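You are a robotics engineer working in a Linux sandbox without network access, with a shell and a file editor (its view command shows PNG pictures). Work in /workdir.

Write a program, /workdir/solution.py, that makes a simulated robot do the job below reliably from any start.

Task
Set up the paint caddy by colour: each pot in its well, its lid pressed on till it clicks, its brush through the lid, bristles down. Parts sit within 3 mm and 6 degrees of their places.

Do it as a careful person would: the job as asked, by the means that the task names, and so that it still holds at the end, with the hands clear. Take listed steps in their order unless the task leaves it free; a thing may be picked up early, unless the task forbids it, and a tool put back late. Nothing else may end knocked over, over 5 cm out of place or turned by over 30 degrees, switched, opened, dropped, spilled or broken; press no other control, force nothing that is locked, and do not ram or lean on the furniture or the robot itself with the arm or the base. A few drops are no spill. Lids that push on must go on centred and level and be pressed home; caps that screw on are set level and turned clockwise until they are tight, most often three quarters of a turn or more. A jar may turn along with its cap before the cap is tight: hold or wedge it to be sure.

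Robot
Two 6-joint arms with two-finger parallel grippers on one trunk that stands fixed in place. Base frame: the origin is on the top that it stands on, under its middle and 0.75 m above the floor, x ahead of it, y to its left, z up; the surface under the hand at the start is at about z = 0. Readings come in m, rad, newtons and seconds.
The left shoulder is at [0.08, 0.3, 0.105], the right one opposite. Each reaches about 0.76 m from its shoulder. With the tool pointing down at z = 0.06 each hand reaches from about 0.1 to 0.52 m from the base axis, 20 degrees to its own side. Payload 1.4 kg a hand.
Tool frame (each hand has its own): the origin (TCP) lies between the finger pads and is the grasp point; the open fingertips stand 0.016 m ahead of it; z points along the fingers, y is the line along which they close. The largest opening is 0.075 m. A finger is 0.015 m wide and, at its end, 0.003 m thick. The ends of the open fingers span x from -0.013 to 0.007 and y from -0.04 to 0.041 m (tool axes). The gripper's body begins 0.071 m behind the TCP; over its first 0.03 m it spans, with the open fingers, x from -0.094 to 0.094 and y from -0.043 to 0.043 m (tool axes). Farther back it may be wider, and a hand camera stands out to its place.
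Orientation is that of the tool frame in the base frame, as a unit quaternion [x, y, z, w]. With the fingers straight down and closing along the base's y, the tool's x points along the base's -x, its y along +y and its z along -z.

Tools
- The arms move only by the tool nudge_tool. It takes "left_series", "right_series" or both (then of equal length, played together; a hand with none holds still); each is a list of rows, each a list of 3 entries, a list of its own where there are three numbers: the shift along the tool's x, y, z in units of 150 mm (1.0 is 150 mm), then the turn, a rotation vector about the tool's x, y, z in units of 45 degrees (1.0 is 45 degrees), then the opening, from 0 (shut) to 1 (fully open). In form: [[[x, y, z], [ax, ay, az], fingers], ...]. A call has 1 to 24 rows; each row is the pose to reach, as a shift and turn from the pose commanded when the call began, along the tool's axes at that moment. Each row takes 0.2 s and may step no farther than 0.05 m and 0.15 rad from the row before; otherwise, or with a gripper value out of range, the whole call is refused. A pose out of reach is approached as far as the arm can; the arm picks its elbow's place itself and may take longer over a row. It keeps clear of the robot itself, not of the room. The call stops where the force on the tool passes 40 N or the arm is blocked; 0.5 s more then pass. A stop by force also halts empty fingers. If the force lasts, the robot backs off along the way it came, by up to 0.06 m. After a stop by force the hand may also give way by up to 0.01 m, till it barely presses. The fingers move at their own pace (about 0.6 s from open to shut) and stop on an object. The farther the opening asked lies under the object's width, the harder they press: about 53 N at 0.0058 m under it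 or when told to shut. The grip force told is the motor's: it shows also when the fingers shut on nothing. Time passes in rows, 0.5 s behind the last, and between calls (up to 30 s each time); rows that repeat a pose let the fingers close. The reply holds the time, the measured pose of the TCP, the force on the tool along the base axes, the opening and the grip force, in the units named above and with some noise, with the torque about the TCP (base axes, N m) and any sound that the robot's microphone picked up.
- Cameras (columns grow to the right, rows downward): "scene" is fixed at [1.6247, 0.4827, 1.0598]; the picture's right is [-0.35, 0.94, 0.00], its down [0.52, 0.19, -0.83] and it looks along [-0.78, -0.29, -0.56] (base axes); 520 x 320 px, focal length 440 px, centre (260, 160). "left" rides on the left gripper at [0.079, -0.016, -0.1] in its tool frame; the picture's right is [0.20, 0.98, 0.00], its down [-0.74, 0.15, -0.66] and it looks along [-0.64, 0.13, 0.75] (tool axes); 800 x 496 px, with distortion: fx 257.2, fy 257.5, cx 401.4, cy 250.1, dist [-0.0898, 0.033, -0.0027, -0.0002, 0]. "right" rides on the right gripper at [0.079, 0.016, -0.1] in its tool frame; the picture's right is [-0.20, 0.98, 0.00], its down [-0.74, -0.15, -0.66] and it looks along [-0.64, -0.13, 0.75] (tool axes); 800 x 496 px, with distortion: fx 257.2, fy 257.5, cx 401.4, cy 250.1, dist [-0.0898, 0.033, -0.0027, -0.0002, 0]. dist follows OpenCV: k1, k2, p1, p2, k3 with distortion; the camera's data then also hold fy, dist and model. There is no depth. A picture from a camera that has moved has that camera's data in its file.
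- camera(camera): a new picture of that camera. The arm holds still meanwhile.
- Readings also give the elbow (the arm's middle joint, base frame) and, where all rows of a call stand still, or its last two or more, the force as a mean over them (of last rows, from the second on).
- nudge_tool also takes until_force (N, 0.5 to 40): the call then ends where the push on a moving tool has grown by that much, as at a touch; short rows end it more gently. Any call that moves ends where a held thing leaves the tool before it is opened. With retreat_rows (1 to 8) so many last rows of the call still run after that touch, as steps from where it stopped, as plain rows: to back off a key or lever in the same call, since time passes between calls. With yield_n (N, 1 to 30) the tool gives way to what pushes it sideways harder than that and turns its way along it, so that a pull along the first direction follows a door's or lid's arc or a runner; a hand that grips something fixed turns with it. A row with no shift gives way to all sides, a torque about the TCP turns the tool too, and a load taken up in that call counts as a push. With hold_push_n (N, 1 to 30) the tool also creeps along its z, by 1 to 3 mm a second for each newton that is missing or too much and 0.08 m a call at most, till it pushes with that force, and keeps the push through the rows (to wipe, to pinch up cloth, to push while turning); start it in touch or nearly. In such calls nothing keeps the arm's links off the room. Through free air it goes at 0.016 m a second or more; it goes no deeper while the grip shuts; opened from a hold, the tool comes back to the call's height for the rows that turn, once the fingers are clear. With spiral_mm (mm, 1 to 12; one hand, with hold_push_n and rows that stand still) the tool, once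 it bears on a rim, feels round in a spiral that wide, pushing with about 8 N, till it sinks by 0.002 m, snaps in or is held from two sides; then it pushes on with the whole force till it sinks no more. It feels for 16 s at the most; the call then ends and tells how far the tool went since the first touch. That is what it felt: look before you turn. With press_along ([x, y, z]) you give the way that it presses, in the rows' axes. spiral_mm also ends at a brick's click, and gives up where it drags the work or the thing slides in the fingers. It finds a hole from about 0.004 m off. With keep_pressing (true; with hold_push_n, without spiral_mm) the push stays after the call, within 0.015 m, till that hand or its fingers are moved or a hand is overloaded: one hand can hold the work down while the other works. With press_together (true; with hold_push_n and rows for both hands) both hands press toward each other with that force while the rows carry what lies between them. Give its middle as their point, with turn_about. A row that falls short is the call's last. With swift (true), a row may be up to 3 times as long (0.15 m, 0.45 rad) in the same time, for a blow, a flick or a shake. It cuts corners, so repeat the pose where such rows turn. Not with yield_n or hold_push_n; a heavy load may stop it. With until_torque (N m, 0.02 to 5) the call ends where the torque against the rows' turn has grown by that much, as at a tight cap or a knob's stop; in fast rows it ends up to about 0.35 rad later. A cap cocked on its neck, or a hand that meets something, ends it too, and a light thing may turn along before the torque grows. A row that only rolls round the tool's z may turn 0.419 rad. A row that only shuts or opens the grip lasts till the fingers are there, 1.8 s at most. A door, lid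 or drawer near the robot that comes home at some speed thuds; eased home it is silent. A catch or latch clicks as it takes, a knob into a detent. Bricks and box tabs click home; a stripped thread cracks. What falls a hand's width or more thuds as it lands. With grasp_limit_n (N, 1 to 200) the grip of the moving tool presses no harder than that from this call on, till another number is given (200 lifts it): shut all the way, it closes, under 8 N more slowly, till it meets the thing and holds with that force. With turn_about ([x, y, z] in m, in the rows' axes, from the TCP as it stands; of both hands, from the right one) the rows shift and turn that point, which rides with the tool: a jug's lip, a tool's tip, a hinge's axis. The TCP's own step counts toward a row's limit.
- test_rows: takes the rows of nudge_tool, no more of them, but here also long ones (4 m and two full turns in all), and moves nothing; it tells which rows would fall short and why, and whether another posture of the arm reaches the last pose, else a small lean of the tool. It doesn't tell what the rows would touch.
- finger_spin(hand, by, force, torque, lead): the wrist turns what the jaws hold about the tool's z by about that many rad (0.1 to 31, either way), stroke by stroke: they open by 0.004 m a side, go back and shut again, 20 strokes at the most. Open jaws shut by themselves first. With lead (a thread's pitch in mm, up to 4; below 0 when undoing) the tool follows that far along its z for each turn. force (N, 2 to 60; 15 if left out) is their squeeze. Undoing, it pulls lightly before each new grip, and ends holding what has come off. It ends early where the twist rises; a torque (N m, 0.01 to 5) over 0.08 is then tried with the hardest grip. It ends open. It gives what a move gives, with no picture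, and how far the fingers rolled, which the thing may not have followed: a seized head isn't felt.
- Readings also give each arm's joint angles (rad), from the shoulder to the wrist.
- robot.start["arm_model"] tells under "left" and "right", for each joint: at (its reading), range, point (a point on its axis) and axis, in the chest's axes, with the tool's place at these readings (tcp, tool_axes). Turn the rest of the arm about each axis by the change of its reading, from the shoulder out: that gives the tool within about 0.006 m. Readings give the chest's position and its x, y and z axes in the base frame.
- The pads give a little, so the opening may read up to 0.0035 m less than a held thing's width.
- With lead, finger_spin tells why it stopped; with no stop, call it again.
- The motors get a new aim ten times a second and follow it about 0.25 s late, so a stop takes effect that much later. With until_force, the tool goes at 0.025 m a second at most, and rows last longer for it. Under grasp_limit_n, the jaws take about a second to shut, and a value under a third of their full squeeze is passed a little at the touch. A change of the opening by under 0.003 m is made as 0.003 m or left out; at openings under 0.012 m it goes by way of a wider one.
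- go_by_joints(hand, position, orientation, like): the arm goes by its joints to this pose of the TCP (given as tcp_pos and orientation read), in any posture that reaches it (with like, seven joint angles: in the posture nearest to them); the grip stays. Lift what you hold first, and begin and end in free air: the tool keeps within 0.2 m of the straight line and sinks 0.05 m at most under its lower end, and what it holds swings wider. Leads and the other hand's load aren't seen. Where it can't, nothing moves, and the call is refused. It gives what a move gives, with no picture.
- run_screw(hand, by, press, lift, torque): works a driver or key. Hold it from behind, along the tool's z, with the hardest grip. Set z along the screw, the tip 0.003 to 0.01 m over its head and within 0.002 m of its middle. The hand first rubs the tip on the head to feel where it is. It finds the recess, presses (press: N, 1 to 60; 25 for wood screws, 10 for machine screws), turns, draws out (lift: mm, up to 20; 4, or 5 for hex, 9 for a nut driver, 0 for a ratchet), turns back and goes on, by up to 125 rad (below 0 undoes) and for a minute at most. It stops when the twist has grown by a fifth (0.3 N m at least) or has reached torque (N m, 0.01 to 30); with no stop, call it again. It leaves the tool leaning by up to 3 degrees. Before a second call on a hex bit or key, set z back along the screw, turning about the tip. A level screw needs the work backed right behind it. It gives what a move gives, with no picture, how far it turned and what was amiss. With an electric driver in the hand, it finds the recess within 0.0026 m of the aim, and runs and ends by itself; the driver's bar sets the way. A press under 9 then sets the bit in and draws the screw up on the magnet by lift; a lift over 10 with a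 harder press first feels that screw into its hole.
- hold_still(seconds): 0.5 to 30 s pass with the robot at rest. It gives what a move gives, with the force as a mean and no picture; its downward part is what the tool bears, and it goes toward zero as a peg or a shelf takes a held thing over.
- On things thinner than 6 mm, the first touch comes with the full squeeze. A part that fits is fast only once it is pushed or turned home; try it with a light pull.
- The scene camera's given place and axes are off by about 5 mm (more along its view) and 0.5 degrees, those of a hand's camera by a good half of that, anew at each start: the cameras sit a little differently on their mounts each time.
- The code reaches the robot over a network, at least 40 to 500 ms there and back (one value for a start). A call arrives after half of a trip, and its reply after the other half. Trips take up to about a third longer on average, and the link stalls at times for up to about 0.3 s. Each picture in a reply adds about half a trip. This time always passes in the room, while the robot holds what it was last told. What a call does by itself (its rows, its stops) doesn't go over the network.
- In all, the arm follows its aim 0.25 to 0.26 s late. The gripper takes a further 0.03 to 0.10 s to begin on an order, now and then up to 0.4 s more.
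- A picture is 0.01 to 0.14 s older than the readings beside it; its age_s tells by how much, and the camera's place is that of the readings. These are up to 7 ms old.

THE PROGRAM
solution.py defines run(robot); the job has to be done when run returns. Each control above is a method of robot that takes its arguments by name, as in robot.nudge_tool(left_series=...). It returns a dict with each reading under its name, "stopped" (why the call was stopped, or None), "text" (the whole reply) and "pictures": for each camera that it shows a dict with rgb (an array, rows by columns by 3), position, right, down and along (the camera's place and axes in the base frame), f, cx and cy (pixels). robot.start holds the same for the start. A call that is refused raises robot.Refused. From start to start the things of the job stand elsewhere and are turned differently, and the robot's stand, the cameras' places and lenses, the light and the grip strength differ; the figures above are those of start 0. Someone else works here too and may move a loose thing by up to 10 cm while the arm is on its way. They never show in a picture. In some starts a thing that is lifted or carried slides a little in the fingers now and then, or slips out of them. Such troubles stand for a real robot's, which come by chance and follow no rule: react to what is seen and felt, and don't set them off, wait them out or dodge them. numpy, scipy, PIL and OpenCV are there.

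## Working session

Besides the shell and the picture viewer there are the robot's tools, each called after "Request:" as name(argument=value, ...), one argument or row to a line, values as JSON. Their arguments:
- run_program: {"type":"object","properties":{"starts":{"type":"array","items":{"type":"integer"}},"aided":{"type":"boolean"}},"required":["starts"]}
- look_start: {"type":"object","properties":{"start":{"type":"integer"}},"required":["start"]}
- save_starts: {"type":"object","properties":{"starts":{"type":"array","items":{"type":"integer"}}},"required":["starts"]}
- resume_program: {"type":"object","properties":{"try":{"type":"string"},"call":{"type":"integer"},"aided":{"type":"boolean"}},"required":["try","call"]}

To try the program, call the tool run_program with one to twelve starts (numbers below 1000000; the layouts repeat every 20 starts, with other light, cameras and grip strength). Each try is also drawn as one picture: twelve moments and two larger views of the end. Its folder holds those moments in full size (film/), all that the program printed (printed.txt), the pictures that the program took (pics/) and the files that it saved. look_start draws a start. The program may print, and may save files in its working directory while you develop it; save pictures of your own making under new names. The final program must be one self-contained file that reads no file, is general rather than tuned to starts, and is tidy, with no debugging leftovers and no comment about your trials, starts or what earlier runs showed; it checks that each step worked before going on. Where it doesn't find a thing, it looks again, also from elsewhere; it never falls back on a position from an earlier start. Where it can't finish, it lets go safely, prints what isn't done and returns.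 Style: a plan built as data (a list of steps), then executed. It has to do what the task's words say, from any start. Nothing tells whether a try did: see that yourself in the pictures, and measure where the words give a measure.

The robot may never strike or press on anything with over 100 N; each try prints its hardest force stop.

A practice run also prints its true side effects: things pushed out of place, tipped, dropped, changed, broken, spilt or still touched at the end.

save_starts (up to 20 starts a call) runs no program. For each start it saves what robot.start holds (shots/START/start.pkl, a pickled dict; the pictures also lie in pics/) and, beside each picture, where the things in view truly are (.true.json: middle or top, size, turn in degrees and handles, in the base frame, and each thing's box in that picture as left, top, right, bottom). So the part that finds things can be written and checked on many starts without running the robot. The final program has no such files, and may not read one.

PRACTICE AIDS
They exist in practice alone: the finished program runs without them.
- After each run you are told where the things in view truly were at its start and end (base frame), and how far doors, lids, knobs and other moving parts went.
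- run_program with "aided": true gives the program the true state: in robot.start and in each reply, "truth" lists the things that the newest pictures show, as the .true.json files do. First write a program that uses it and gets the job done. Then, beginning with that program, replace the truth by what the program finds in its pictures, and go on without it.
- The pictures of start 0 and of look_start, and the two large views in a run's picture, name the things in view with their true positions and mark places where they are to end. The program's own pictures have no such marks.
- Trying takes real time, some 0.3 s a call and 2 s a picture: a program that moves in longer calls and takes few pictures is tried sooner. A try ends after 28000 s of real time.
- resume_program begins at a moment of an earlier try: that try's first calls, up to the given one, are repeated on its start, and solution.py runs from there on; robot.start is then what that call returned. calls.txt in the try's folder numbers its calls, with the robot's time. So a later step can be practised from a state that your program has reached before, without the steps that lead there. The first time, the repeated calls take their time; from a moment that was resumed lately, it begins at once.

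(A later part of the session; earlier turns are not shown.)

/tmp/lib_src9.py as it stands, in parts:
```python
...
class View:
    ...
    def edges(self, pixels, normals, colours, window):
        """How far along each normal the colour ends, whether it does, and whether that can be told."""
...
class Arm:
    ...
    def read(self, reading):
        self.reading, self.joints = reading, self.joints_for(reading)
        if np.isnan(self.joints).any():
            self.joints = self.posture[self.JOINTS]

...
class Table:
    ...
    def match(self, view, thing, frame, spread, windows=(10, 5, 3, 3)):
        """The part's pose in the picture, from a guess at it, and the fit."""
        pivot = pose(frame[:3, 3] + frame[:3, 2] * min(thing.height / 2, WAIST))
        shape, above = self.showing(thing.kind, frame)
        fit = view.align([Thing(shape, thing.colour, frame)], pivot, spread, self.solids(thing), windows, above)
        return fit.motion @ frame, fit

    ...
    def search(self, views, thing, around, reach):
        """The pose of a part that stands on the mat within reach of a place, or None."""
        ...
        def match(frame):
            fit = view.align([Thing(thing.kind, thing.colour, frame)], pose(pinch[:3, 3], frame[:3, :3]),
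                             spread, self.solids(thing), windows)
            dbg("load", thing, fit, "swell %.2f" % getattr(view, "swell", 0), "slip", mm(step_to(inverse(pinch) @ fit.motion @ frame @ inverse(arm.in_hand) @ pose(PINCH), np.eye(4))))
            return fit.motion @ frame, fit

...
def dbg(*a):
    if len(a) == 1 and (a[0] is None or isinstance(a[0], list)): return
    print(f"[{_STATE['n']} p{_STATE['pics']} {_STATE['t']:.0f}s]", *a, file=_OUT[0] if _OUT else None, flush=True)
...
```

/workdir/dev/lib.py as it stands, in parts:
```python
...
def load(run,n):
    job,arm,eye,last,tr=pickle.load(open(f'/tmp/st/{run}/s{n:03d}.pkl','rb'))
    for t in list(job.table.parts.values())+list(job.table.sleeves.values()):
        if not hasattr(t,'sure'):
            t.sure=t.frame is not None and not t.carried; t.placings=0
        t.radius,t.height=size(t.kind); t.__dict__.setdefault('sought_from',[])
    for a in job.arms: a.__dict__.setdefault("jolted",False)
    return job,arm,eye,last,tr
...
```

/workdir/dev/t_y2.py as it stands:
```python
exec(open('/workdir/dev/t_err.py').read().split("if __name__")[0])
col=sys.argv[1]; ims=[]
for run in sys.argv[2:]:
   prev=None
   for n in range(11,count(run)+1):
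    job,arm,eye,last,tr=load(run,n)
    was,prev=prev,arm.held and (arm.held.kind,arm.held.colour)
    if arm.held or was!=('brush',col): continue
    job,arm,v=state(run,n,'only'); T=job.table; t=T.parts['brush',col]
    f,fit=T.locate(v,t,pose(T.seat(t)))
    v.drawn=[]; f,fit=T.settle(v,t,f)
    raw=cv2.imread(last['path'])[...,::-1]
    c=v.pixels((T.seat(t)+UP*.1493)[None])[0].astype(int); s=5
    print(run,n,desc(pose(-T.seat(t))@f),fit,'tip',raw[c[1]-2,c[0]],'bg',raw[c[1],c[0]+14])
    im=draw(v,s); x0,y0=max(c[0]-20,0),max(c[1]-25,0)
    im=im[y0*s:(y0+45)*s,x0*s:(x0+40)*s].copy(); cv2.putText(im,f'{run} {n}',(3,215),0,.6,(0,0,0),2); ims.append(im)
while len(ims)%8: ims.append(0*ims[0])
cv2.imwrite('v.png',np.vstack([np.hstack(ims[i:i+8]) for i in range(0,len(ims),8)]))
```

```bash
cd /workdir && for r in 014 015 016; do echo $r brush placings $(cat runs/${r}_*/dbg.txt runs/${r}_*/printed.txt 2>/dev/null| grep -c 'placed .* brush') notHome $(cat runs/${r}_*/dbg.txt runs/${r}_*/printed.txt 2>/dev/null| grep -c 'placed .* brush .* home False') lidBlocked $(cat runs/${r}_*/dbg.txt runs/${r}_*/printed.txt 2>/dev/null| grep -c 'lid BLOCKED') potBlocked $(cat runs/${r}_*/dbg.txt runs/${r}_*/printed.txt 2>/dev/null| grep -c 'pot BLOCKED') brushBlocked $(cat runs/${r}_*/dbg.txt runs/${r}_*/printed.txt 2>/dev/null| grep -c 'brush BLOCKED'); done; grep -h "lid BLOCKED" runs/015_*/dbg.txt;  grep -h -B1 "placed .* home False" runs/015_*/dbg.txt | grep check; sed -n '/p95 8[56]/,+0p' runs/016_start202/dbg.txt | head -0; grep -n -B22 "placed purple brush True home False" runs/016_start202/dbg.txt | cut -c1-130 | head -50
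```

```text
014 brush placings 47 notHome 2 lidBlocked 1 potBlocked 0 brushBlocked 0
015 brush placings 85 notHome 15 lidBlocked 3 potBlocked 0 brushBlocked 0
016 brush placings 91 notHome 23 lidBlocked 6 potBlocked 1 brushBlocked 0
[327 p56 536s] left 11.6 blue lid BLOCKED
[314 p55 428s] left 12.1 red lid BLOCKED
[355 p61 478s] left 11.4 purple lid BLOCKED
[513 p81 780s] check purple brush [-2.5  0.4  0. ] ax[ 3.1 -1. ] <63 s1.00 c0.82>
[476 p77 643s] check red brush [-0.1 -1.5  0. ] ax[-0.4  3. ] <62 s0.98 c0.82>
[550 p87 718s] check purple brush [-1.6 -1.3  0. ] ax[1.9 2.3] <61 s1.00 c0.79>
[588 p92 754s] check purple brush [ 1.   1.7 -0. ] ax[-1.2 -2.7] <59 s1.00 c0.77>
[514 p83 798s] check purple brush [-2.   1.6  0.1] ax[ 3.3 -1.1] <63 s1.00 c0.82>
[436 p71 637s] check orange brush [ 1.4  0.7 -0. ] ax[-1.7 -1.3] <58 s0.95 c0.79>
[564 p92 794s] check green brush [ 0.9  1.6 -0. ] ax[-1.6 -1.5] <61 s1.00 c0.79>
[479 p76 617s] check red brush [ 1.8 -0.6 -0.1] ax[-2.1  0.7] <45 s0.76 c0.77>
[464 p77 610s] check yellow brush [ 2.2 -0.8 -0. ] ax[-2.6  1.6] <47 s0.94 c0.65>
[510 p84 655s] check yellow brush [ 1.9  0.1 -0.1] ax[-2.4 -0.4] <43 s0.83 c0.68>
[549 p91 701s] check orange brush [ 0.8 -1.  -0. ] ax[-1.3  2.4] <59 s1.00 c0.77>
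[765 p124 921s] check yellow brush [ 3.   0.5 -0. ] ax[-3.8 -0.1] <60 s1.00 c0.77>
[577 p93 872s] check green brush [-1.1 -1.2 -0. ] ax[1.7 0.9] <63 s1.00 c0.82>
[615 p98 915s] check green brush [2.4 2.  0. ] ax[-3.5 -2. ] <61 s1.00 c0.79>
[263 p45 412s] check orange lid [0.4 0.2 0.1] ax[-0. -0.] <14 s0.34 c0.59>
[449 p72 681s] check orange brush [-2.2 -0.4 -0. ] ax[ 2.9 -0.5] <63 s1.00 c0.82>
789-[610 p93 845s]    sink 39.3 [ 1.2 -1.1 41.4] [-0.5  1.1  1.1] [ 1.9 -2.6  1.5]
790-[611 p93 846s]    sink 38.1 [-1.   0.  38.9] [-0.6  5.3 -0.1] [-0.9  0.9 -0.3]
791-[612 p93 847s]    sink 36.7 [ 0.1  0.3 38.4] [2.  1.9 1.4] [ 1.3 -2.   1. ]
792-[613 p93 848s]    sink 30.4 [-0.4  0.1 28.2] [4.8 7.6 1.3] [ 1.7 -2.3  1.6]
793-[614 p93 849s]    sink 20.2 [-0.6  0.3 19.8] [4.8 7.6 1.3] [ 1.9 -2.8  1.9]
794-[615 p93 850s]    sink 11.8 [-0.5  0.3 11.9] [4.8 7.5 1.3] [ 1.9 -2.2  0.5]
795-[616 p93 851s]    sink 3.9 [ 0.2 -0.5  3.8] [3.3 6.2 3.3] [ 1.1 -2.7  1.3]
796-[617 p93 852s]    sink 0.0 [ 0.2 -0.5  0.6] [0.8 5.3 3. ] [ 1.4 -2.3  1.3]
797-[618 p94 852s] sight left <174 s0.91 c0.24> off [-10.8   4.5   2.9   2.    1.3  -0.1]
798-[618 p94 852s] pause purple brush [ 1.  -0.4 20.6] ax[ 0.1 -0.4] 
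799-[619 p94 853s]    sink 12.2 [-1.4 -0.5 12. ] [ 7.4  6.2 -0.5] [ 2.4 -2.6  0.6]
800-[620 p94 854s]    turn [-0.1 -0.5  6.6] [ 2.1 -0.3 -0.7] [ 1.3 -2.1  1.3]
801-[621 p94 855s]    sink 0.0 [-0.  -0.   1.8] [ 0.3 -2.3  0.5] [ 1.5 -1.9  0.8]
802-[622 p94 856s]    sink 0.0 [ 1.2 -1.2  1.4] [-3.  -4.8  0.5] [ 0.6 -1.6  0.3]
803-[623 p94 857s]    sink 0.0 [ 1.6 -1.7  1.3] [-6.7 -7.9 -0.3] [ 1.9 -2.1  2.7]
804-[624 p94 858s]    sink 0.0 [ 1.  -1.1  1.4] [-6.7 -7.9 -0.3] [ 2.1 -2.   2. ]
805-[625 p94 859s]    sink 0.0 [ 0.1 -1.7  1.2] [-6.4 -8.9 -2.8] [ 0.   0.  -0.1]
806-[626 p94 860s]    sink 0.0 [ 0.8 -1.3  1.1] [-7.  -8.6 -1.1] [ 1.8 -2.1  2.1]
807-[626 p94 860s] left 1.1 purple brush 
808-[626 p94 860s] gap 9.1
809-[629 p95 863s] sight left <133 s0.96 c0.17> off [ 1.3  4.8 10.9  2.3  0.3 -1.4]
810-[629 p95 863s] check purple brush [-1.3  1.7 -0.1] ax[ 2.  -1.5] <65 s1.00 c0.86>
811:[629 p95 863s] placed purple brush True home False 
--
843-[653 p98 887s] near purple brush [-2.9  0.3 72.1] ax[ 1.2 -1.3] 
844-[654 p98 889s]    turn [-0.1 -1.9 46.4] [-10.2  -6.7  -3.4] [ 2.3 -3.6  2. ]
845-[655 p98 890s]    turn [ 0.9 -0.7 42.1] [-5.4 -4.2 -0.3] [ 1.2 -0.3  0.2]
846-[656 p98 891s]    sink 38.5 [-0.9  1.8 36.2] [ 5.   2.6 -0. ] [ 1.  -1.4  0.3]
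847-[657 p98 892s]    sink 35.5 [ 0.2  1.  35.8] [1.9 2.  1.4] [ 2.2 -2.5  1.9]
848-[658 p98 893s]    sink 27.8 [ 0.   0.8 23. ] [ 7.6  6.3 -1.5] [ 0.  -0.8  1.1]
849-[659 p98 894s]    sink 15.0 [-1.5  0.5 12.6] [13.8 10.2 -0.4] [ 1.7 -1.5  1.3]
850-[660 p98 895s]    sink 4.6 [-0.2  0.9  4.4] [14.7 11.9 -0.7] [ 1. -2.  1.]
851-[661 p98 896s]    sink 0.0 [-0.3  0.4 -0.6] [13.  12.8 -1.2] [ 3.  -2.7  1.7]
852-[662 p99 896s] sight left <154 s0.77 c0.25> off [-5.8  0.4  1.   1.1  0.9  0.8]
853-[662 p99 896s] pause purple brush [-0.1 -1.2 20.2] ax[ 0.7 -0.9] 
854-[663 p99 897s]    turn [ 0.6 -1.8 16. ] [-8.2 -3.8  4.4] [ 1.5 -1.9  2.2]
855-[664 p99 898s]    turn [-0.1 -1.5 11.3] [-8.3 -3.8  4.4] [ 1.5 -1.2  1.3]
856-[665 p99 899s]    sink 6.2 [ 0.3 -1.1  8.5] [-8.2 -3.8  4.4] [ 1.9 -3.5  0.6]
857-[666 p99 900s]    sink 4.7 [-0.7  0.9  4.1] [-0.6 -2.7  4.7] [ 1.5 -1.6  1.7]
858-[667 p99 901s]    sink 2.3 [ 0.5 -0.7  2.6] [-6.6 -4.7  5. ] [ 0.6 -1.9  0.7]
859-[668 p99 902s]    sink 1.5 [ 0.9 -0.   1.7] [-6.6 -4.7  5. ] [ 1.7 -1.9  1.1]
860-[669 p99 903s]    sink 0.0 [ 0.5 -0.6  1.1] [-6.5 -7.5  1. ] [ 0.9 -0.2  0.8]
861-[669 p99 903s] left 1.1 purple brush 
862-[669 p99 903s] gap 9.4
863-[672 p100 906s] sight left <137 s0.93 c0.18> off [ 6.7 -4.4 13.8 -0.2 -1.  -0.6]
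864-[672 p100 906s] check purple brush [ 2.9 -1.6  0. ] ax[-3.8  2. ] <63 s1.00 c0.82>
865:[672 p100 906s] placed purple brush True home False 
```

```bash
cd /workdir
cat dev/t_release.py; grep -h "near \(red\|green\) pot\|placed \(red\|green\) pot" runs/014_*/printed.txt runs/014_*/dbg.txt 2>/dev/null | cut -c1-150 | head -30
```

```text
import pickle,glob,sys,re,numpy as np
for d in sorted(sum([glob.glob('runs/%s*'%a) for a in sys.argv[1:]],[])):
    st,log=pickle.load(open(d+'/log.pkl','rb'))
    for l in open(d+'/printed.txt'):
        m=re.match(r'\[(\d+) p\d+ \d+s\] left ([-\d.]+) (\w+) brush',l)
        if not m: continue
        n=int(m[1]); r=log[n-1][2]
        hand=[h for h in('left','right') if h+'_series' in log[n-1][1]][0]
        p=np.array(r[hand+'_tcp_pos']); out=[]
        for k in (n-2,n-1,n,n+1,n+2):
            b=[t for t in log[k][2].get('truth') or [] if 'brush' in t['name']]
            if not b: out.append('-'); continue
            t=min(b,key=lambda t:np.linalg.norm(np.array(t['centre'])[:2]-p[:2]))
            out.append('%s%4.0f %4.0f %3.0f t%d'%(log[k][0][0],*(np.array(t['centre'])*1000),t['tilt']))
        print(d[5:],m[3][:3],m[2].rjust(4),*out,sep=' | ')
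[99 p24 181s] near red pot [-0.3  4.8 41.1] ax[ 0.5 -0.8] TRUE mid [433. 118.  87.] tilt 1 mine-true [-1.5  2.2 -0.6]
[109 p25 191s] placed red pot True home True TRUE mid [433. 113.  45.] tilt 0 mine-true [-1.5  4.4 -0.2]
[179 p36 292s] near green pot [-1.3  2.7 41.5] ax[ 0.8 -1.1] TRUE mid [344. 116.  87.] tilt 0 mine-true [-1.   2.8  0.4]
[191 p37 305s] placed green pot True home True TRUE mid [345. 113.  45.] tilt 0 mine-true [-1.6  4.3 -0.3]
[109 p26 196s] near red pot [-1.1  2.6 41.9] ax[ 0.7 -0.3] TRUE mid [432. 116.  89.] tilt 1 mine-true [  1.7 -18.1  -2.1]
[120 p27 207s] placed red pot True home True TRUE mid [433. 112.  45.] tilt 0 mine-true [  0.9 -16.6  -0.3]
[187 p38 299s] near green pot [-0.4  2.  41.2] ax[ 0.5 -1.1] TRUE mid [345. 115.  86.] tilt 0 mine-true [  1.7 -13.5   0.8]
[199 p39 311s] placed green pot True home True TRUE mid [345. 112.  45.] tilt 0 mine-true [  1.2 -12.3  -0. ]
[100 p24 203s] near red pot [-1.2  2.2 37.1] ax[ 1.2 -0.6] TRUE mid [433.  16.  83.] tilt 1 mine-true [-1.2  7.2 -1.8]
[111 p25 216s] placed red pot True home True TRUE mid [433.  14.  45.] tilt 0 mine-true [-0.5  6.4 -0.6]
[185 p36 333s] near green pot [ 0.5  1.3 39.5] ax[ 0.7 -0.9] TRUE mid [346.  14.  84.] tilt 1 mine-true [0.2 6.7 1.3]
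[196 p37 346s] placed green pot True home True TRUE mid [346.  13.  45.] tilt 0 mine-true [-0.5  7.3 -0. ]
[81 p28 200s] near green pot [-0.2  2.5 35.4] ax[ 0.2 -0.3] TRUE mid [320. 186.  73.] tilt 1 mine-true [-4.3 -4.  -0.3]
[90 p29 210s] placed green pot True home False TRUE mid [319. 185.  37.] tilt 0 mine-true [-6.5 -4.6 -0.3]
[109 p32 249s] near green pot [-2.6 -0.3 34.2] ax[0.3 0.4] TRUE mid [ 313. -310.   71.] tilt 0 mine-true [-15.5  -5.1   0.2]
[118 p33 259s] placed green pot True home False TRUE mid [ 316. -309.   37.] tilt 0 mine-true [-15.3  -6.7  -0.1]
[133 p36 281s] near green pot [-1.3 -2.3 38.6] ax[1.3 0.5] TRUE mid [ 433. -153.   85.] tilt 1 mine-true [-13.8  -5.9  -1.8]
[144 p37 292s] placed green pot False home False 
[241 p57 468s] near red pot [-1.   4.7 33.4] ax[ 0.9 -1.7] TRUE mid [ 343. -147.   77.] tilt 2 mine-true [-10.9  -4.    1.4]
[256 p58 484s] placed red pot False home False TRUE mid [ 333. -147.   45.] tilt 31 mine-true [  1.1 -11.6   8. ]
[108 p24 180s] near red pot [-1.2  3.1 35.2] ax[ 1.6 -0.7] TRUE mid [433.  17.  81.] tilt 2 mine-true [-6.1 -7.5 -0.1]
[121 p25 192s] placed red pot True home True TRUE mid [434.  14.  45.] tilt 0 mine-true [-6.7 -5.8 -0.3]
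[188 p36 278s] near green pot [-0.   3.  38.8] ax[ 0.6 -1.1] TRUE mid [345.  16.  84.] tilt 1 mine-true [-5.  -4.9  1.2]
[199 p37 288s] placed green pot True home True TRUE mid [346.  14.  45.] tilt 0 mine-true [-6.2 -4.3 -0.2]
[99 p24 172s] near red pot [-0.7  3.  34.7] ax[ 1.5 -1. ] TRUE mid [433.  16.  80.] tilt 1 mine-true [ 1.  -5.4 -0. ]
[110 p25 183s] placed red pot True home True TRUE mid [433.  14.  45.] tilt 0 mine-true [ 0.8 -6.  -0.4]
[177 p36 273s] near green pot [-0.4  3.5 37.5] ax[ 1.1 -1.1] TRUE mid [345.  17.  83.] tilt 0 mine-true [ 0.9 -5.4  0.7]
[189 p37 286s] placed green pot True home True TRUE mid [346.  13.  45.] tilt 0 mine-true [ 0.1 -3.2 -0.3]
[105 p25 210s] near red pot [-1.4  2.7 36.4] ax[ 1.  -0.9] TRUE mid [432.  16.  82.] tilt 1 mine-true [ 9.4 -1.8 -0.9]
[116 p26 223s] placed red pot True home True TRUE mid [433.  13.  45.] tilt 0 mine-true [ 8.8 -1.  -0.3]
```

```bash
cd /workdir && for s in 207 210 204; do grep -A13 "near green pot" runs/016_start$s/dbg.txt | grep -v "gap\|sight" | cut -c1-125 | tail -7; done; for c in red green orange blue yellow purple; do echo $c $(for d in runs/016_*; do grep -B1 "placed $c pot True home True" $d/dbg.txt | grep check | tail -1 | sed 's/.*pot \(\[[^]]*\]\).*/\1/' | awk '{gsub(/[][]/,""); printf "(%s,%s) ",$1,$2}'; done); done; ls runs | grep 016 | tr '\n' ' '
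```

```text
[191 p36 306s]    sink 7.7 [ 0.4 -0.6  7.9] [ -8.2 -11.1  -6.8] [ 2.1 -2.1  0.8]
[192 p36 306s]    sink 1.9 [-0.5 -0.8  4.3] [-9.3 -8.8 -8.1] [ 0.3 -0.3  1.9]
[193 p36 307s]    sink 0.0 [1.2 0.1 2. ] [-13.  -11.4  -8.1] [ 0.9 -0.9  0.1]
[194 p36 308s]    sink 0.0 [ 0.5 -0.8  1.7] [-11.1 -12.3  -7.9] [0.7 0.1 4.1]
[195 p36 309s]    sink 0.0 [ 0.9 -0.6  1.7] [-14.  -13.1  -6.2] [ 1.2 -1.1  5.3]
[196 p36 310s]    sink 0.0 [ 0.8 -0.4  1.7] [-14.6 -15.   -7.9] [ 1.1 -0.5  4.6]
[197 p36 311s]    sink 0.0 [ 0.2 -1.1  1.6] [-14.5 -15.5 -10.5] [ 0.  -1.   6.1]
[183 p36 348s]    sink 14.1 [-0.2 -0.1 17. ] [-13.  -13.7  -6.4] [ 1.  -0.5  0.8]
[184 p36 349s]    sink 11.0 [-0.8  0.  10.7] [-11.5 -14.4  -4.4] [-1.8  1.2 -0.4]
[185 p36 350s]    sink 4.7 [0.2 0.5 7.8] [-12.2 -15.9  -3.4] [ 0.  -0.6  1.3]
[186 p36 351s]    sink 1.8 [-0.  -0.2  1.4] [-11.5 -14.4  -4.4] [-1.1  0.9  3. ]
[187 p36 352s]    sink 0.0 [ 0.1 -0.1  1.4] [-11.5 -14.4  -4.4] [ 1.3 -0.1  4.9]
[187 p36 352s] left 1.4 green pot 
[190 p37 356s] check green pot [ 0.6 -0.2  0.2] ax[-0. -0.] <35 s0.90 c0.76>
[194 p37 337s]    sink 6.6 [ 0.2 -0.4  8.1] [ -9.9 -11.7   0.4] [ 0.4 -0.2  1.4]
[195 p37 338s]    sink 2.1 [ 0.3 -0.2  2.5] [-10.1 -11.3   3.1] [ 0.  -0.7  0.6]
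[196 p37 339s]    sink 0.0 [0.2 0.  1.8] [-10.  -11.3   3.1] [ 0.4 -0.8  4.2]
[197 p37 340s]    sink 0.0 [ 0.1 -0.1  1.8] [ -9.9 -11.7   0.4] [ 1.2 -0.9  3.8]
[198 p37 341s]    sink 0.0 [ 0.1 -0.1  1.7] [ -9.9 -11.7   0.4] [ 0.5 -0.8  4.9]
[199 p37 342s]    sink 0.0 [ 0.1 -0.2  1.6] [ -9.9 -11.7   0.4] [1.2 0.3 8.1]
[199 p37 342s] left 1.6 green pot 
red (-1.2,-0.7) (-0.6,-1.1) (-1.2,-0.9) (-0.,-0.9) (-1.3,-0.5) (-0.6,-0.8) (0.3,-0.4) (-0.8,0.4) (0.3,-1.1) (-0.6,-0.1) (-0.7,-0.9) (-0.2,-0.2)
green (0.7,0.) (0.3,-0.1) (0.5,-0.2) (1.1,0.1) (-0.5,0.5) (-0.3,0.4) (0.8,-0.1) (0.6,-0.2) (0.4,-0.1) (0.1,-0.2) (0.6,-0.7) (-0.1,0.9)
orange (-1.,-0.5) (0.5,-0.2) (-1.4,-1.) (0.4,0.2) (-1.2,-0.7) (-0.8,0.5) (-0.2,0.2) (-0.9,0.1) (0.5,0.2) (0.,0.1) (-0.1,0.) (-0.2,-0.7)
blue (0.2,0.4) (0.5,0.6) (0.9,0.6) (-0.8,-0.6) (-0.8,-0.1) (0.5,0.) (-0.2,0.5) (1.9,0.7) (0.2,0.2) (-1.,-0.1) (0.,-0.8) (-0.4,-0.6)
yellow (-0.9,-0.) (-0.5,1.1) (-0.5,-0.2) (-0.3,0.6) (-0.4,-0.6) (-1.5,0.) (-1.,0.3) (-0.5,0.1) (-0.4,0.3) (-1.,0.6) (-0.7,-0.1) (0.8,-0.7)
purple (-1.1,-0.) (0.,-0.) (0.5,-1.1) (0.4,-0.2) (-0.3,0.8) (-1.4,0.1) (-1.,0.1) (1.,-0.6) (0.6,0.3) (-1.4,0.4) (-0.8,-0.2) (-0.4,-0.4)
016_start200 016_start201 016_start202 016_start203 016_start204 016_start206 016_start207 016_start210 016_start213 016_start215 016_start217 016_start218 
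```

```bash
cd /workdir && python3 - <<'EOF'
import pickle,glob,re,numpy as np
np.set_printoptions(precision=1,suppress=True,linewidth=200)
COL="red orange yellow green blue purple".split()
R={}
for d in sorted(glob.glob('runs/014_*')+glob.glob('runs/013_*')):
    if d.endswith('30') or d.endswith('58'): continue
    st,log=pickle.load(open(d+'/log.pkl','rb'))
    for l in open(d+'/printed.txt'):
        m=re.match(r'\[(\d+) p\d+ \d+s\] placed (\w+) (\w+) True home True',l)
        if not m: continue
        n=int(m[1]); tr=log[n-1][2].get('truth') or []
        k=COL.index(m[2]); 
        br=np.array([t['centre'] for t in st['truth'] if 'brush' in t['name']]); yc=round((br[:,1].max()-.125-.025)/.05)*.05+.025
        w=np.array([.434-.088*(k//3),yc+.088*(1-k%3)])
        c=[np.array(t['centre'][:2])-w for t in tr if m[3] in t['name']]
        c=[x for x in c if np.linalg.norm(x)<.006]
        if c: R.setdefault((m[3],m[2]),[]).append(c[0]*1000)
for kind in('pot','lid','brush'):
    for c in COL:
        a=np.array(R.get((kind,c),[[np.nan]*2])); print(kind,c,len(a),a.mean(0),a.std(0))
EOF
for c in red green orange blue yellow purple; do echo $c $(for d in runs/016_*; do grep -B1 "placed $c lid True home True" $d/dbg.txt | grep check | tail -1 | sed 's/.*lid \(\[[^]]*\]\).*/\1/' | awk '{gsub(/[][]/,""); printf "(%s,%s) ",$1,$2}'; done); done; grep -A16 "near green lid" runs/016_start210/dbg.txt | grep -v "gap\|sight" | cut -c1-125
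```

```text
pot red 12 [-0.8  0.7] [0.4 0.5]
pot orange 12 [-0.1  0.6] [0.6 0.6]
pot yellow 12 [-0.5  0.2] [0.5 0.8]
pot green 12 [-0.7  0.3] [0.5 0.5]
pot blue 12 [-0.5  0.5] [0.6 0.5]
pot purple 12 [-0.8  0.7] [0.4 0.5]
lid red 11 [0.8 1.1] [0.4 0.3]
lid orange 11 [0.3 0.7] [0.6 0.4]
lid yellow 11 [0.  0.6] [0.4 0.5]
lid green 11 [0.3 1.6] [0.4 0.5]
lid blue 1 [nan nan] [nan nan]
lid purple 1 [nan nan] [nan nan]
brush red 10 [0.9 1.7] [1.  0.8]
brush orange 11 [0.5 0.5] [1. 1.]
brush yellow 11 [-0.1 -0.5] [0.5 0.7]
brush green 11 [1.  1.5] [1.  0.8]
brush blue 11 [0.7 0.8] [1.3 1. ]
brush purple 11 [-0.2 -0.1] [0.7 0.5]
red (0.8,1.4) (1.,1.) (1.2,0.9) (-0.1,0.7) (1.3,1.) (0.4,1.4) (0.4,1.) (0.9,0.7) (0.,0.6) (1.2,0.6) (1.2,1.3) (0.2,-0.6)
green (-0.2,1.1) (0.2,0.9) (0.,1.2) (0.5,0.3) (0.4,1.1) (0.2,0.9) (-0.7,1.2) (0.6,0.9) (0.1,0.9) (0.3,1.1) (0.2,1.3) (-1.,-0.6)
orange (-0.3,0.8) (0.7,1.2) (-0.,0.) (0.6,1.2) (-0.3,0.4) (-0.6,0.8) (0.8,0.3) (0.1,0.9) (0.6,0.7) (0.7,0.1) (0.5,-0.5)
blue (-0.6,-0.) (0.3,0.5) (0.8,0.5) (0.8,0.6) (0.1,1.2) (0.3,-0.) (-0.7,0.5) (0.,0.4) (0.2,0.7) (0.2,0.9) (0.2,0.2) (-0.1,-0.5)
yellow (-0.4,0.1) (0.1,0.2) (-0.5,1.) (-0.3,0.3) (0.2,-0.5) (-0.6,-0.) (-0.7,-0.1) (1.,-0.9) (-0.7,-0.) (-0.6,-0.)
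purple (-0.1,0.6) (0.8,1.) (0.2,1.2) (0.9,-0.1) (0.2,0.4) (0.5,0.6) (-0.2,0.8) (0.2,0.1) (0.,0.2) (0.6,0.7) (0.4,-0.5) (-0.5,-0.6)
[343 p60 629s] near green lid [ 0.8 -0.6 30.6] ax[0.8 1.1] 
[344 p60 632s]    turn [-0.1 -0.6 20.7] [-5.4 -0.2  1.2] [2.4 3.  1.1]
[345 p60 633s]    sink 16.9 [ 0.1  0.4 18.7] [-3.5 -3.6  0.8] [2.5 2.1 1.2]
[346 p60 634s]    sink 14.7 [-0.2 -0.5 13.2] [-4.8 -2.   2.6] [2.  2.9 1.2]
[347 p60 635s]    sink 9.2 [-0.2 -0.3 10.3] [-4.8 -2.1  2.6] [1.  1.2 0.6]
[348 p60 636s]    sink 6.3 [ 0.2 -0.   7. ] [-2.5 -5.7  3.3] [2.4 2.9 0.7]
[349 p60 637s]    sink 3.0 [-0.5 -0.4  1.9] [-1.8 -3.   3.8] [1.6 2.7 1.1]
[350 p60 638s]    sink 0.0 [0.2 0.2 1.7] [-2.5 -5.8  3.3] [1.7 2.1 0.5]
[351 p60 639s]    sink 0.0 [0.7 0.6 1.3] [ 0.1 -6.3  3.4] [1.8 2.4 1.8]
[352 p60 640s]    sink 0.0 [0.6 0.6 1.3] [ 4.1 -8.9  4.3] [2.1 3.  2.1]
[353 p60 642s]    sink 0.0 [0.3 0.7 1.3] [  9.4 -13.1   3.4] [1.6 3.6 1.8]
[354 p60 643s]    sink 0.0 [0.  0.7 0.9] [  9.3 -13.1   3.4] [ 1.1 -0.4  0.9]
[354 p60 643s] left 0.9 green lid 
[355 p60 646s] press 15 [-0.6  0.5 -3.7] ax[-0.5 -0.4] [-2.3 -3.  13.4] 5
[356 p60 648s] REPLY nudge_tool None ['heard: snap']
[356 p60 648s] press 20 [-1.8  0.7 -6.4] ax[-0.3 -0.2] [-2.2 -4.9 18.6] 6
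```

```bash
cd /workdir && cat > dev/t_tip.py <<'EOF'
import glob,re,sys,numpy as np
np.set_printoptions(precision=1,suppress=True,linewidth=200)
num=lambda s:np.array([float(x) for x in re.findall(r'-?\d+\.?\d*',s)])
rows=[]
for d in sorted(sum([glob.glob('runs/%s_*'%a) for a in sys.argv[1:]],[])):
    L=open(d+'/dbg.txt').read().splitlines(); cnt={}
    for i,l in enumerate(L):
        m=re.search(r'\] placed (\w+) brush True home',l)
        if not m: continue
        cnt[m[1]]=cnt.get(m[1],0)+1
        j=max(k for k in range(i) if 'pause ' in L[k]); seg=L[j:i]
        steps=[x for x in seg if ' sink ' in x or ' turn ' in x]
        v=num(steps[-1].split('s] ')[1].split('[',1)[1]); z=sum('sink 0.0' in x for x in steps)
        ch=[x for x in seg if 'check %s brush'%m[1] in x][-1]; c=num(ch.split('brush')[1])
        ld=num([x for x in L[:j] if 'load %s brush'%m[1] in x][-1].split('slip')[1])
        arm=[x for x in L[:j] if 'choose %s brush'%m[1] in x][-1]
        rows.append((int(d[5:8]),cnt[m[1]],z,v[2],np.hypot(*v[:2]),np.hypot(*v[3:5]),np.hypot(*c[3:5]),c[6],ld[3],ld[5],'left' in arm,"red orange yellow green blue purple".split().index(m[1])))
R=np.array(rows); R=R[R[:,7]>.9]; tip=R[:,6]>1.9
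print(len(R),tip.mean())
def by(name,x,edges):
    print(name,*['%s-%s: %d/%d'%(a,b,tip[(x>=a)&(x<b)].sum(),((x>=a)&(x<b)).sum()) for a,b in zip(edges,edges[1:])],sep='  ')
by('run',R[:,0],sorted(set(R[:,0].astype(int)))+[99]); by('placing',R[:,1],[1,2,3,9]); by('zeros',R[:,2],[0,1,2,3,4,20]); by('left',R[:,3],[-9,-.5,0,.5,1,9]); by('lateral',R[:,4],[0,.4,.8,1.2,9]); by('tilt',R[:,5],[0,4,7,10,14,99]); by('slip x',R[:,8],[-9,-.5,0,.5,1,9]);by('slip z',R[:,9],[-9,-.5,0,.5,1,2,9]); by('left arm',R[:,10],[0,1,2]); by('colour',R[:,11],range(7))
print(np.histogram(R[:,6],np.arange(0,6.1,.5))[0])
EOF
python3 dev/t_tip.py 015 016
```

```text
165 0.19393939393939394
run  15-16: 13/80  16-99: 19/85
placing  1-2: 24/136  2-3: 6/22  3-9: 2/7
zeros  0-1: 1/11  1-2: 23/114  2-3: 1/15  3-4: 1/7  4-20: 6/18
left  -9--0.5: 7/23  -0.5-0: 5/29  0-0.5: 3/30  0.5-1: 6/41  1-9: 11/42
lateral  0-0.4: 6/35  0.4-0.8: 10/63  0.8-1.2: 9/37  1.2-9: 7/30
tilt  0-4: 11/74  4-7: 8/48  7-10: 6/22  10-14: 3/7  14-99: 4/14
slip x  -9--0.5: 6/19  -0.5-0: 2/22  0-0.5: 10/52  0.5-1: 8/34  1-9: 6/38
slip z  -9--0.5: 6/19  -0.5-0: 6/34  0-0.5: 13/52  0.5-1: 5/45  1-2: 2/15  2-9: 0/0
left arm  0-1: 25/135  1-2: 7/30
colour  0-1: 7/26  1-2: 6/27  2-3: 2/25  3-4: 4/27  4-5: 2/26  5-6: 11/34
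[40 66 20  9  7  9  8  2  2  0  0  2]
```

```bash
cd /workdir && cat > /tmp/b.py <<'EOF'
import pickle,glob,sys,re,numpy as np
H=[]
for d in sorted(sum([glob.glob('runs/%s*'%a) for a in sys.argv[1:]],[])):
    try: st,log=pickle.load(open(d+'/log.pkl','rb'))
    except Exception: continue
    for l in open(d+'/printed.txt'):
        m=re.match(r'\[(\d+) p\d+ \d+s\] left ([-\d.]+) (\w+) brush',l)
        if not m: continue
        n=int(m[1]); r=log[n-1][2]
        hand=[h for h in('left','right') if h+'_series' in log[n-1][1]][0]
        p=np.array(r[hand+'_tcp_pos']); out=[]; tl=[]
        for k in (n-3,n-2,n-1,n,n+1,n+2):
            tr=log[k][2].get('truth') or []
            b=[t for t in tr if 'brush' in t['name']]; P=[t for t in tr if 'pot' in t['name'] or 'lid' in t['name']]
            if not b or not P: out.append('-'); continue
            t=min(b,key=lambda t:np.linalg.norm(np.array(t['centre'])[:2]-p[:2])); q=min(P,key=lambda q:np.linalg.norm(np.array(q['centre'])[:2]-t['centre'][:2]))
            o=(np.array(t['centre'])-q['centre'])*1000
            out.append('%3.0f %3.0f %3.0f t%d'%(o[0],o[1],t['centre'][2]*1000,t['tilt'])); tl.append(t['tilt'])
        if len(tl)==6:
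            H.append((tl[2],tl[-1]))
            if tl[-1]>=1 : print(d[5:],m[3][:3],m[2].rjust(4),*out,sep=' | ')
from collections import Counter
print(sorted(Counter(H).items()))
EOF
python3 /tmp/b.py 010 012 013 014
```

```text
010_start1 | ora |  1.5 |  -1   1  96 t2 |  -1   1  96 t3 |  -1   1  96 t3 |  -3  -2  96 t5 |  -3  -2  96 t5 |  -3  -2  96 t5
010_start1 | ora |  1.7 |   0   1  96 t1 |   0   1  96 t1 |   0   1  96 t1 |   1   1  96 t1 |   1   1  96 t1 |   1   1  96 t1
010_start1 | red |  2.1 |   0   1  96 t2 |   0   1  96 t2 |   0   1  96 t2 |  -2  -2  96 t5 |  -2  -2  96 t5 |  -2  -2  96 t5
010_start1 | red |  1.8 |  -1   1  96 t2 |  -1   1  96 t2 |  -1   1  96 t2 |   1   0  96 t1 |   1   0  96 t1 |   1   0  96 t1
010_start1 | blu |  1.6 |   0   0  96 t2 |   0   0  96 t2 |  -1   0  96 t3 |  -4   0  96 t5 |  -4   0  96 t5 |  -4   0  96 t5
010_start1 | blu |  2.6 |   0   1  96 t1 |  -1   1  96 t2 |  -1   1  96 t2 |   0   1  96 t1 |   0   1  96 t1 |   0   1  96 t1
010_start1 | gre |  2.1 |  -1   0  96 t2 |  -1   0  96 t2 |  -1   0  96 t2 |  -2  -3  96 t4 |  -2  -3  96 t4 |  -2  -3  96 t4
010_start1 | gre |  2.8 |   0   1  96 t1 |   0   1  96 t2 |   0   0  96 t2 |   1   0  96 t1 |   1   0  96 t1 |   1   0  96 t1
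010_start11 | ora |  1.1 |   0   1  96 t2 |  -2   0  96 t3 |  -2   0  96 t3 |  -4  -2  96 t5 |  -4  -2  96 t5 |  -4  -2  96 t5
010_start11 | red |  0.9 |   0   1  96 t2 |   1   1  96 t2 |   0   1  96 t2 |  -3   1  96 t5 |  -3   1  96 t5 |  -3   1  96 t5
010_start11 | blu |  1.7 |  -1  -1  96 t2 |  -1  -1  96 t3 |  -1  -1  96 t3 |  -2  -1  96 t4 |  -2  -1  96 t4 |  -2  -1  96 t4
010_start11 | gre |  1.7 |  -1   1  96 t2 |  -1   1  96 t2 |  -1   0  96 t2 |   1   0  96 t1 |   1   0  96 t1 |   1   0  96 t1
010_start18 | gre |  2.1 |   0   0  96 t1 |   0   0  96 t1 |   0   0  96 t1 |   1   0  96 t1 |   1   0  96 t1 |   1   0  96 t1
010_start18 | red |  1.8 |   0   0  96 t1 |   0   0  96 t1 |   0   0  96 t1 |  -2   2  96 t3 |  -2   2  96 t3 |  -2   2  96 t3
010_start18 | ora |  2.2 |   1   0  96 t1 |   1   0  96 t1 |   1   0  96 t1 |   1   0  96 t1 |   1   0  96 t1 |   1   0  96 t1
010_start6 | yel |  0.9 |  -1  -1 112 t1 |  -1  -1 104 t1 |  -1  -1  96 t1 |  -2  -2  96 t2 |  -2  -2  96 t2 |  -2  -2  96 t2
010_start6 | yel |  1.1 |  -1   0 102 t0 |   1   0  97 t1 |   1   0  96 t1 |   0   0  96 t1 |   0   0  96 t1 |   0   0  96 t1
010_start6 | ora |  1.5 |   0   1  96 t1 |   0   1  96 t1 |   0   1  96 t1 |   1   1  96 t1 |   1   1  96 t1 |   1   1  96 t1
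010_start6 | red |  2.0 |   1   0  96 t2 |   1   0  96 t2 |   0   0  96 t2 |   1   0  96 t2 |   1   0  96 t2 |   1   0  96 t2
010_start6 | blu |  1.9 |   0   0  96 t2 |   0  -1  96 t2 |   0  -1  96 t2 |   1   0  96 t1 |   1   0  96 t1 |   1   0  96 t1
012_start13 | blu | -0.2 |   1   0 107 t1 |   0  -1  99 t1 |   0  -1  96 t1 |  -2   1  96 t2 |  -2   2  96 t3 |  -2   2  96 t3
012_start18 | ora |  0.1 |   1  -1 105 t0 |   0   0  97 t1 |   1  -1  96 t0 |  -2   1  96 t3 |  -2   1  96 t3 |  -2   1  96 t3
012_start18 | ora |  0.7 |   1   0 107 t1 |   1   0 100 t1 |   0   0  97 t1 |   1   0  96 t1 |   1   0  96 t1 |   1   0  96 t1
012_start5 | ora |  0.5 |   0   0 111 t1 |  -1   0 104 t1 |   0   0  97 t1 |  -3   0  96 t3 |  -3   0  96 t3 |  -3   0  96 t3
012_start5 | ora |  0.6 |  -1   0 105 t0 |   0   0  98 t1 |   1   0  97 t1 |  -3   1  96 t3 |  -3   1  96 t3 |  -3   1  96 t3
012_start5 | red |  1.1 |   0   0 106 t2 |   0   0  98 t2 |   0   0  97 t2 |  -3  -1  96 t5 |  -3  -1  96 t5 |  -3  -1  96 t5
012_start5 | red | -0.2 |   0   0 104 t1 |   0   0  98 t1 |   0   0  96 t1 |   1   1  96 t1 |   1   1  96 t1 |   1   1  96 t1
012_start5 | gre | 49.0 |   1   2 146 t1 |   0   1 146 t2 |   0   1 145 t3 |  -1   1 194 t3 |   0   1 193 t1 |   0   1 193 t1
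012_start9 | gre | 52.3 |   0   1 146 t4 |   0   0 146 t5 |  -2  -1 146 t6 |  -2  -1 190 t6 |   0   2 191 t2 |   0   2 191 t2
012_start9 | gre |  1.6 |   0   0  96 t1 |   0   1  96 t2 |   0   1  96 t2 |  -2  -2  96 t4 |  -2  -2  96 t4 |  -2  -2  96 t4
012_start9 | gre | 55.8 |   4   7 153 t2 |   3   5 149 t2 |   3   4 148 t3 |   2   3 189 t3 |   2   3 189 t2 |   2   3 189 t2
013_start28 | gre |  0.8 |  -1   2 120 t1 |  -1   1 110 t1 |  -1   1 100 t1 |   2   2  96 t3 |   2   2  96 t3 |   2   2  96 t3
013_start30 | pur |  1.0 |  -4   2 109 t3 |  -5   2 101 t3 |  -5   2  98 t3 |  -8   4  93 t18 |  -8   4  93 t18 |  -8   4  93 t18
013_start32 | blu |  0.9 |  -1   0 115 t2 |  -1   0 106 t2 |   0   1  97 t2 |  -3  -1  96 t5 |  -3  -1  96 t5 |  -3  -1  96 t5
013_start34 | ora |  0.1 |  -2   0 101 t2 |  -1   1  99 t2 |  -1   1  98 t2 |  -3  -3  96 t4 |  -3  -3  96 t4 |  -3  -3  96 t4
013_start34 | red | -0.4 |  -1   1  98 t2 |  -1   2  98 t2 |  -1   1  96 t2 |  -3  -2  96 t3 |  -3  -2  96 t3 |  -3  -2  96 t3
013_start34 | red |  0.1 |   0   1  98 t1 |   0   0  98 t1 |   0   1  97 t1 |   0   0  96 t1 |   0   0  96 t1 |   0   0  96 t1
013_start36 | blu |  0.5 |   1   0 110 t1 |   0  -1 100 t1 |   1  -1  96 t1 |   1   0  96 t1 |   1   0  96 t1 |   1   0  96 t1
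013_start36 | gre | 44.3 |  -2   0 156 t3 |  -3  -1 148 t3 |  -3  -1 148 t2 |  -3   0 202 t2 |  -4  -2 197 t3 |  -4  -2 197 t3
013_start36 | gre | 39.6 |  -5  -2 148 t2 |  -5  -2 148 t2 |  -5  -4 148 t1 |  -5  -2 206 t1 |  -5  -2 206 t4 |  -5  -2 206 t4
013_start37 | gre | -0.7 |   0   2 117 t3 |   0   2 110 t3 |  -1   2 100 t3 |   2   2  96 t3 |   2   2  96 t3 |   2   2  96 t3
013_start39 | yel |  0.3 |   0   0 109 t0 |   0   0 101 t1 |   0   0  97 t1 |  -2   2  96 t2 |  -2   2  96 t2 |  -2   2  96 t2
013_start39 | pur |  1.1 |   0  -1 114 t1 |   0  -1 106 t1 |   0  -1  98 t1 |   1  -1  96 t1 |   1  -1  96 t1 |   1  -1  96 t1
014_start30 | ora |  1.0 |  -1  -1 102 t1 |  -2  -1 102 t1 |  -2  -1 100 t1 |  -2  -3  96 t7 |  -2  -3  96 t7 |  -2  -3  96 t7
014_start58 | pur |  0.5 |   1  -1 103 t1 |   0  -1  99 t1 |  -1  -1  96 t1 |  -1   0  96 t1 |  -1   0  96 t1 |  -1   0  96 t1
[((0, 0), 44), ((0, 3), 1), ((1, 0), 64), ((1, 1), 11), ((1, 2), 2), ((1, 3), 5), ((1, 4), 1), ((1, 7), 1), ((2, 0), 6), ((2, 1), 5), ((2, 2), 1), ((2, 3), 2), ((2, 4), 3), ((2, 5), 4), ((3, 1), 1), ((3, 2), 1), ((3, 3), 1), ((3, 4), 1), ((3, 5), 3), ((3, 18), 1), ((4, 0), 1), ((6, 2), 1)]
```

```bash
cd /workdir && export OMP_NUM_THREADS=1 && python3 dev/t_y2.py red 16_202 16_210 16_204 16_206 16_215 16_201 16_213 16_200 16_207 15_112 15_116 | cut -c1-120
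```

```text
16_202 80 [ 2.1  0.7 -0.1] ax[-2.1  0.3] <48 s0.79 c0.79> tip [195  67  58] bg [229 213 175]
16_202 85 [ 1.5 -0.6 -0.2] ax[-1.8  1.1] <53 s0.88 c0.79> tip [200  62  51] bg [232 218 186]
16_202 90 [ 2.2  0.2 -0.1] ax[-2.3  0.8] <48 s0.79 c0.79> tip [234 105  94] bg [255 246 203]
16_210 81 [ 1.6 -0.2 -0.2] ax[-1.8  0.6] <44 s0.75 c0.77> tip [243  83  72] bg [248 219 177]
16_204 77 [ 1.7 -0.2 -0.1] ax[-1.7  1.6] <61 s1.00 c0.80> tip [255 204 173] bg [246 220 179]
16_204 82 [ 1.1 -0.3 -0.1] ax[-1.3  0.3] <58 s0.95 c0.79> tip [188  48  40] bg [115 112 107]
16_206 82 [-2.  -0.3 -0.2] ax[2.2 0.8] <63 s1.00 c0.83> tip [172  49  41] bg [193 180 140]
16_206 87 [ 3.2  3.2 -0.1] ax[-4.7 -2.9] <59 s0.97 c0.81> tip [115 109 103] bg [22 21 19]
16_206 92 [-1.6  0.1 -0.2] ax[1.2 0.7] <62 s1.00 c0.83> tip [182  62  57] bg [37 32 24]
16_215 93 [-1.7 -0.6 -0.1] ax[2.  0.7] <62 s0.98 c0.82> tip [187  49  41] bg [120 108  85]
16_215 98 [3.6 3.2 0.1] ax[-4.7 -3.6] <59 s0.97 c0.81> tip [13 10  8] bg [21 17 17]
16_215 103 [-0.6 -0.  -0.2] ax[0.5 0.2] <58 s0.92 c0.82> tip [181  48  42] bg [22 18 19]
16_201 84 [-2.3 -0.9 -0.2] ax[2.6 0.8] <62 s1.00 c0.83> tip [200  50  41] bg [235 201 154]
16_213 81 [ 0.1 -0.4 -0.1] ax[ 0.4 -0.1] <61 s1.00 c0.79> tip [215  57  44] bg [175 184 166]
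16_200 85 [-0.1  0.2 -0.1] ax[0.1 0.1] <61 s1.00 c0.79> tip [196  70  65] bg [219 204 169]
16_207 85 [ 0.7  1.5 -0.1] ax[0.3 0. ] <63 s1.00 c0.82> tip [193  64  48] bg [214 203 176]
15_112 76 [ 1.7 -0.8 -0.2] ax[-2.   0.8] <42 s0.71 c0.77> tip [201  87  75] bg [214 187 147]
15_116 77 [-1.1 -0.3 -0.1] ax[1.6 0.1] <63 s1.00 c0.82> tip [209  52  42] bg [246 229 178]
```

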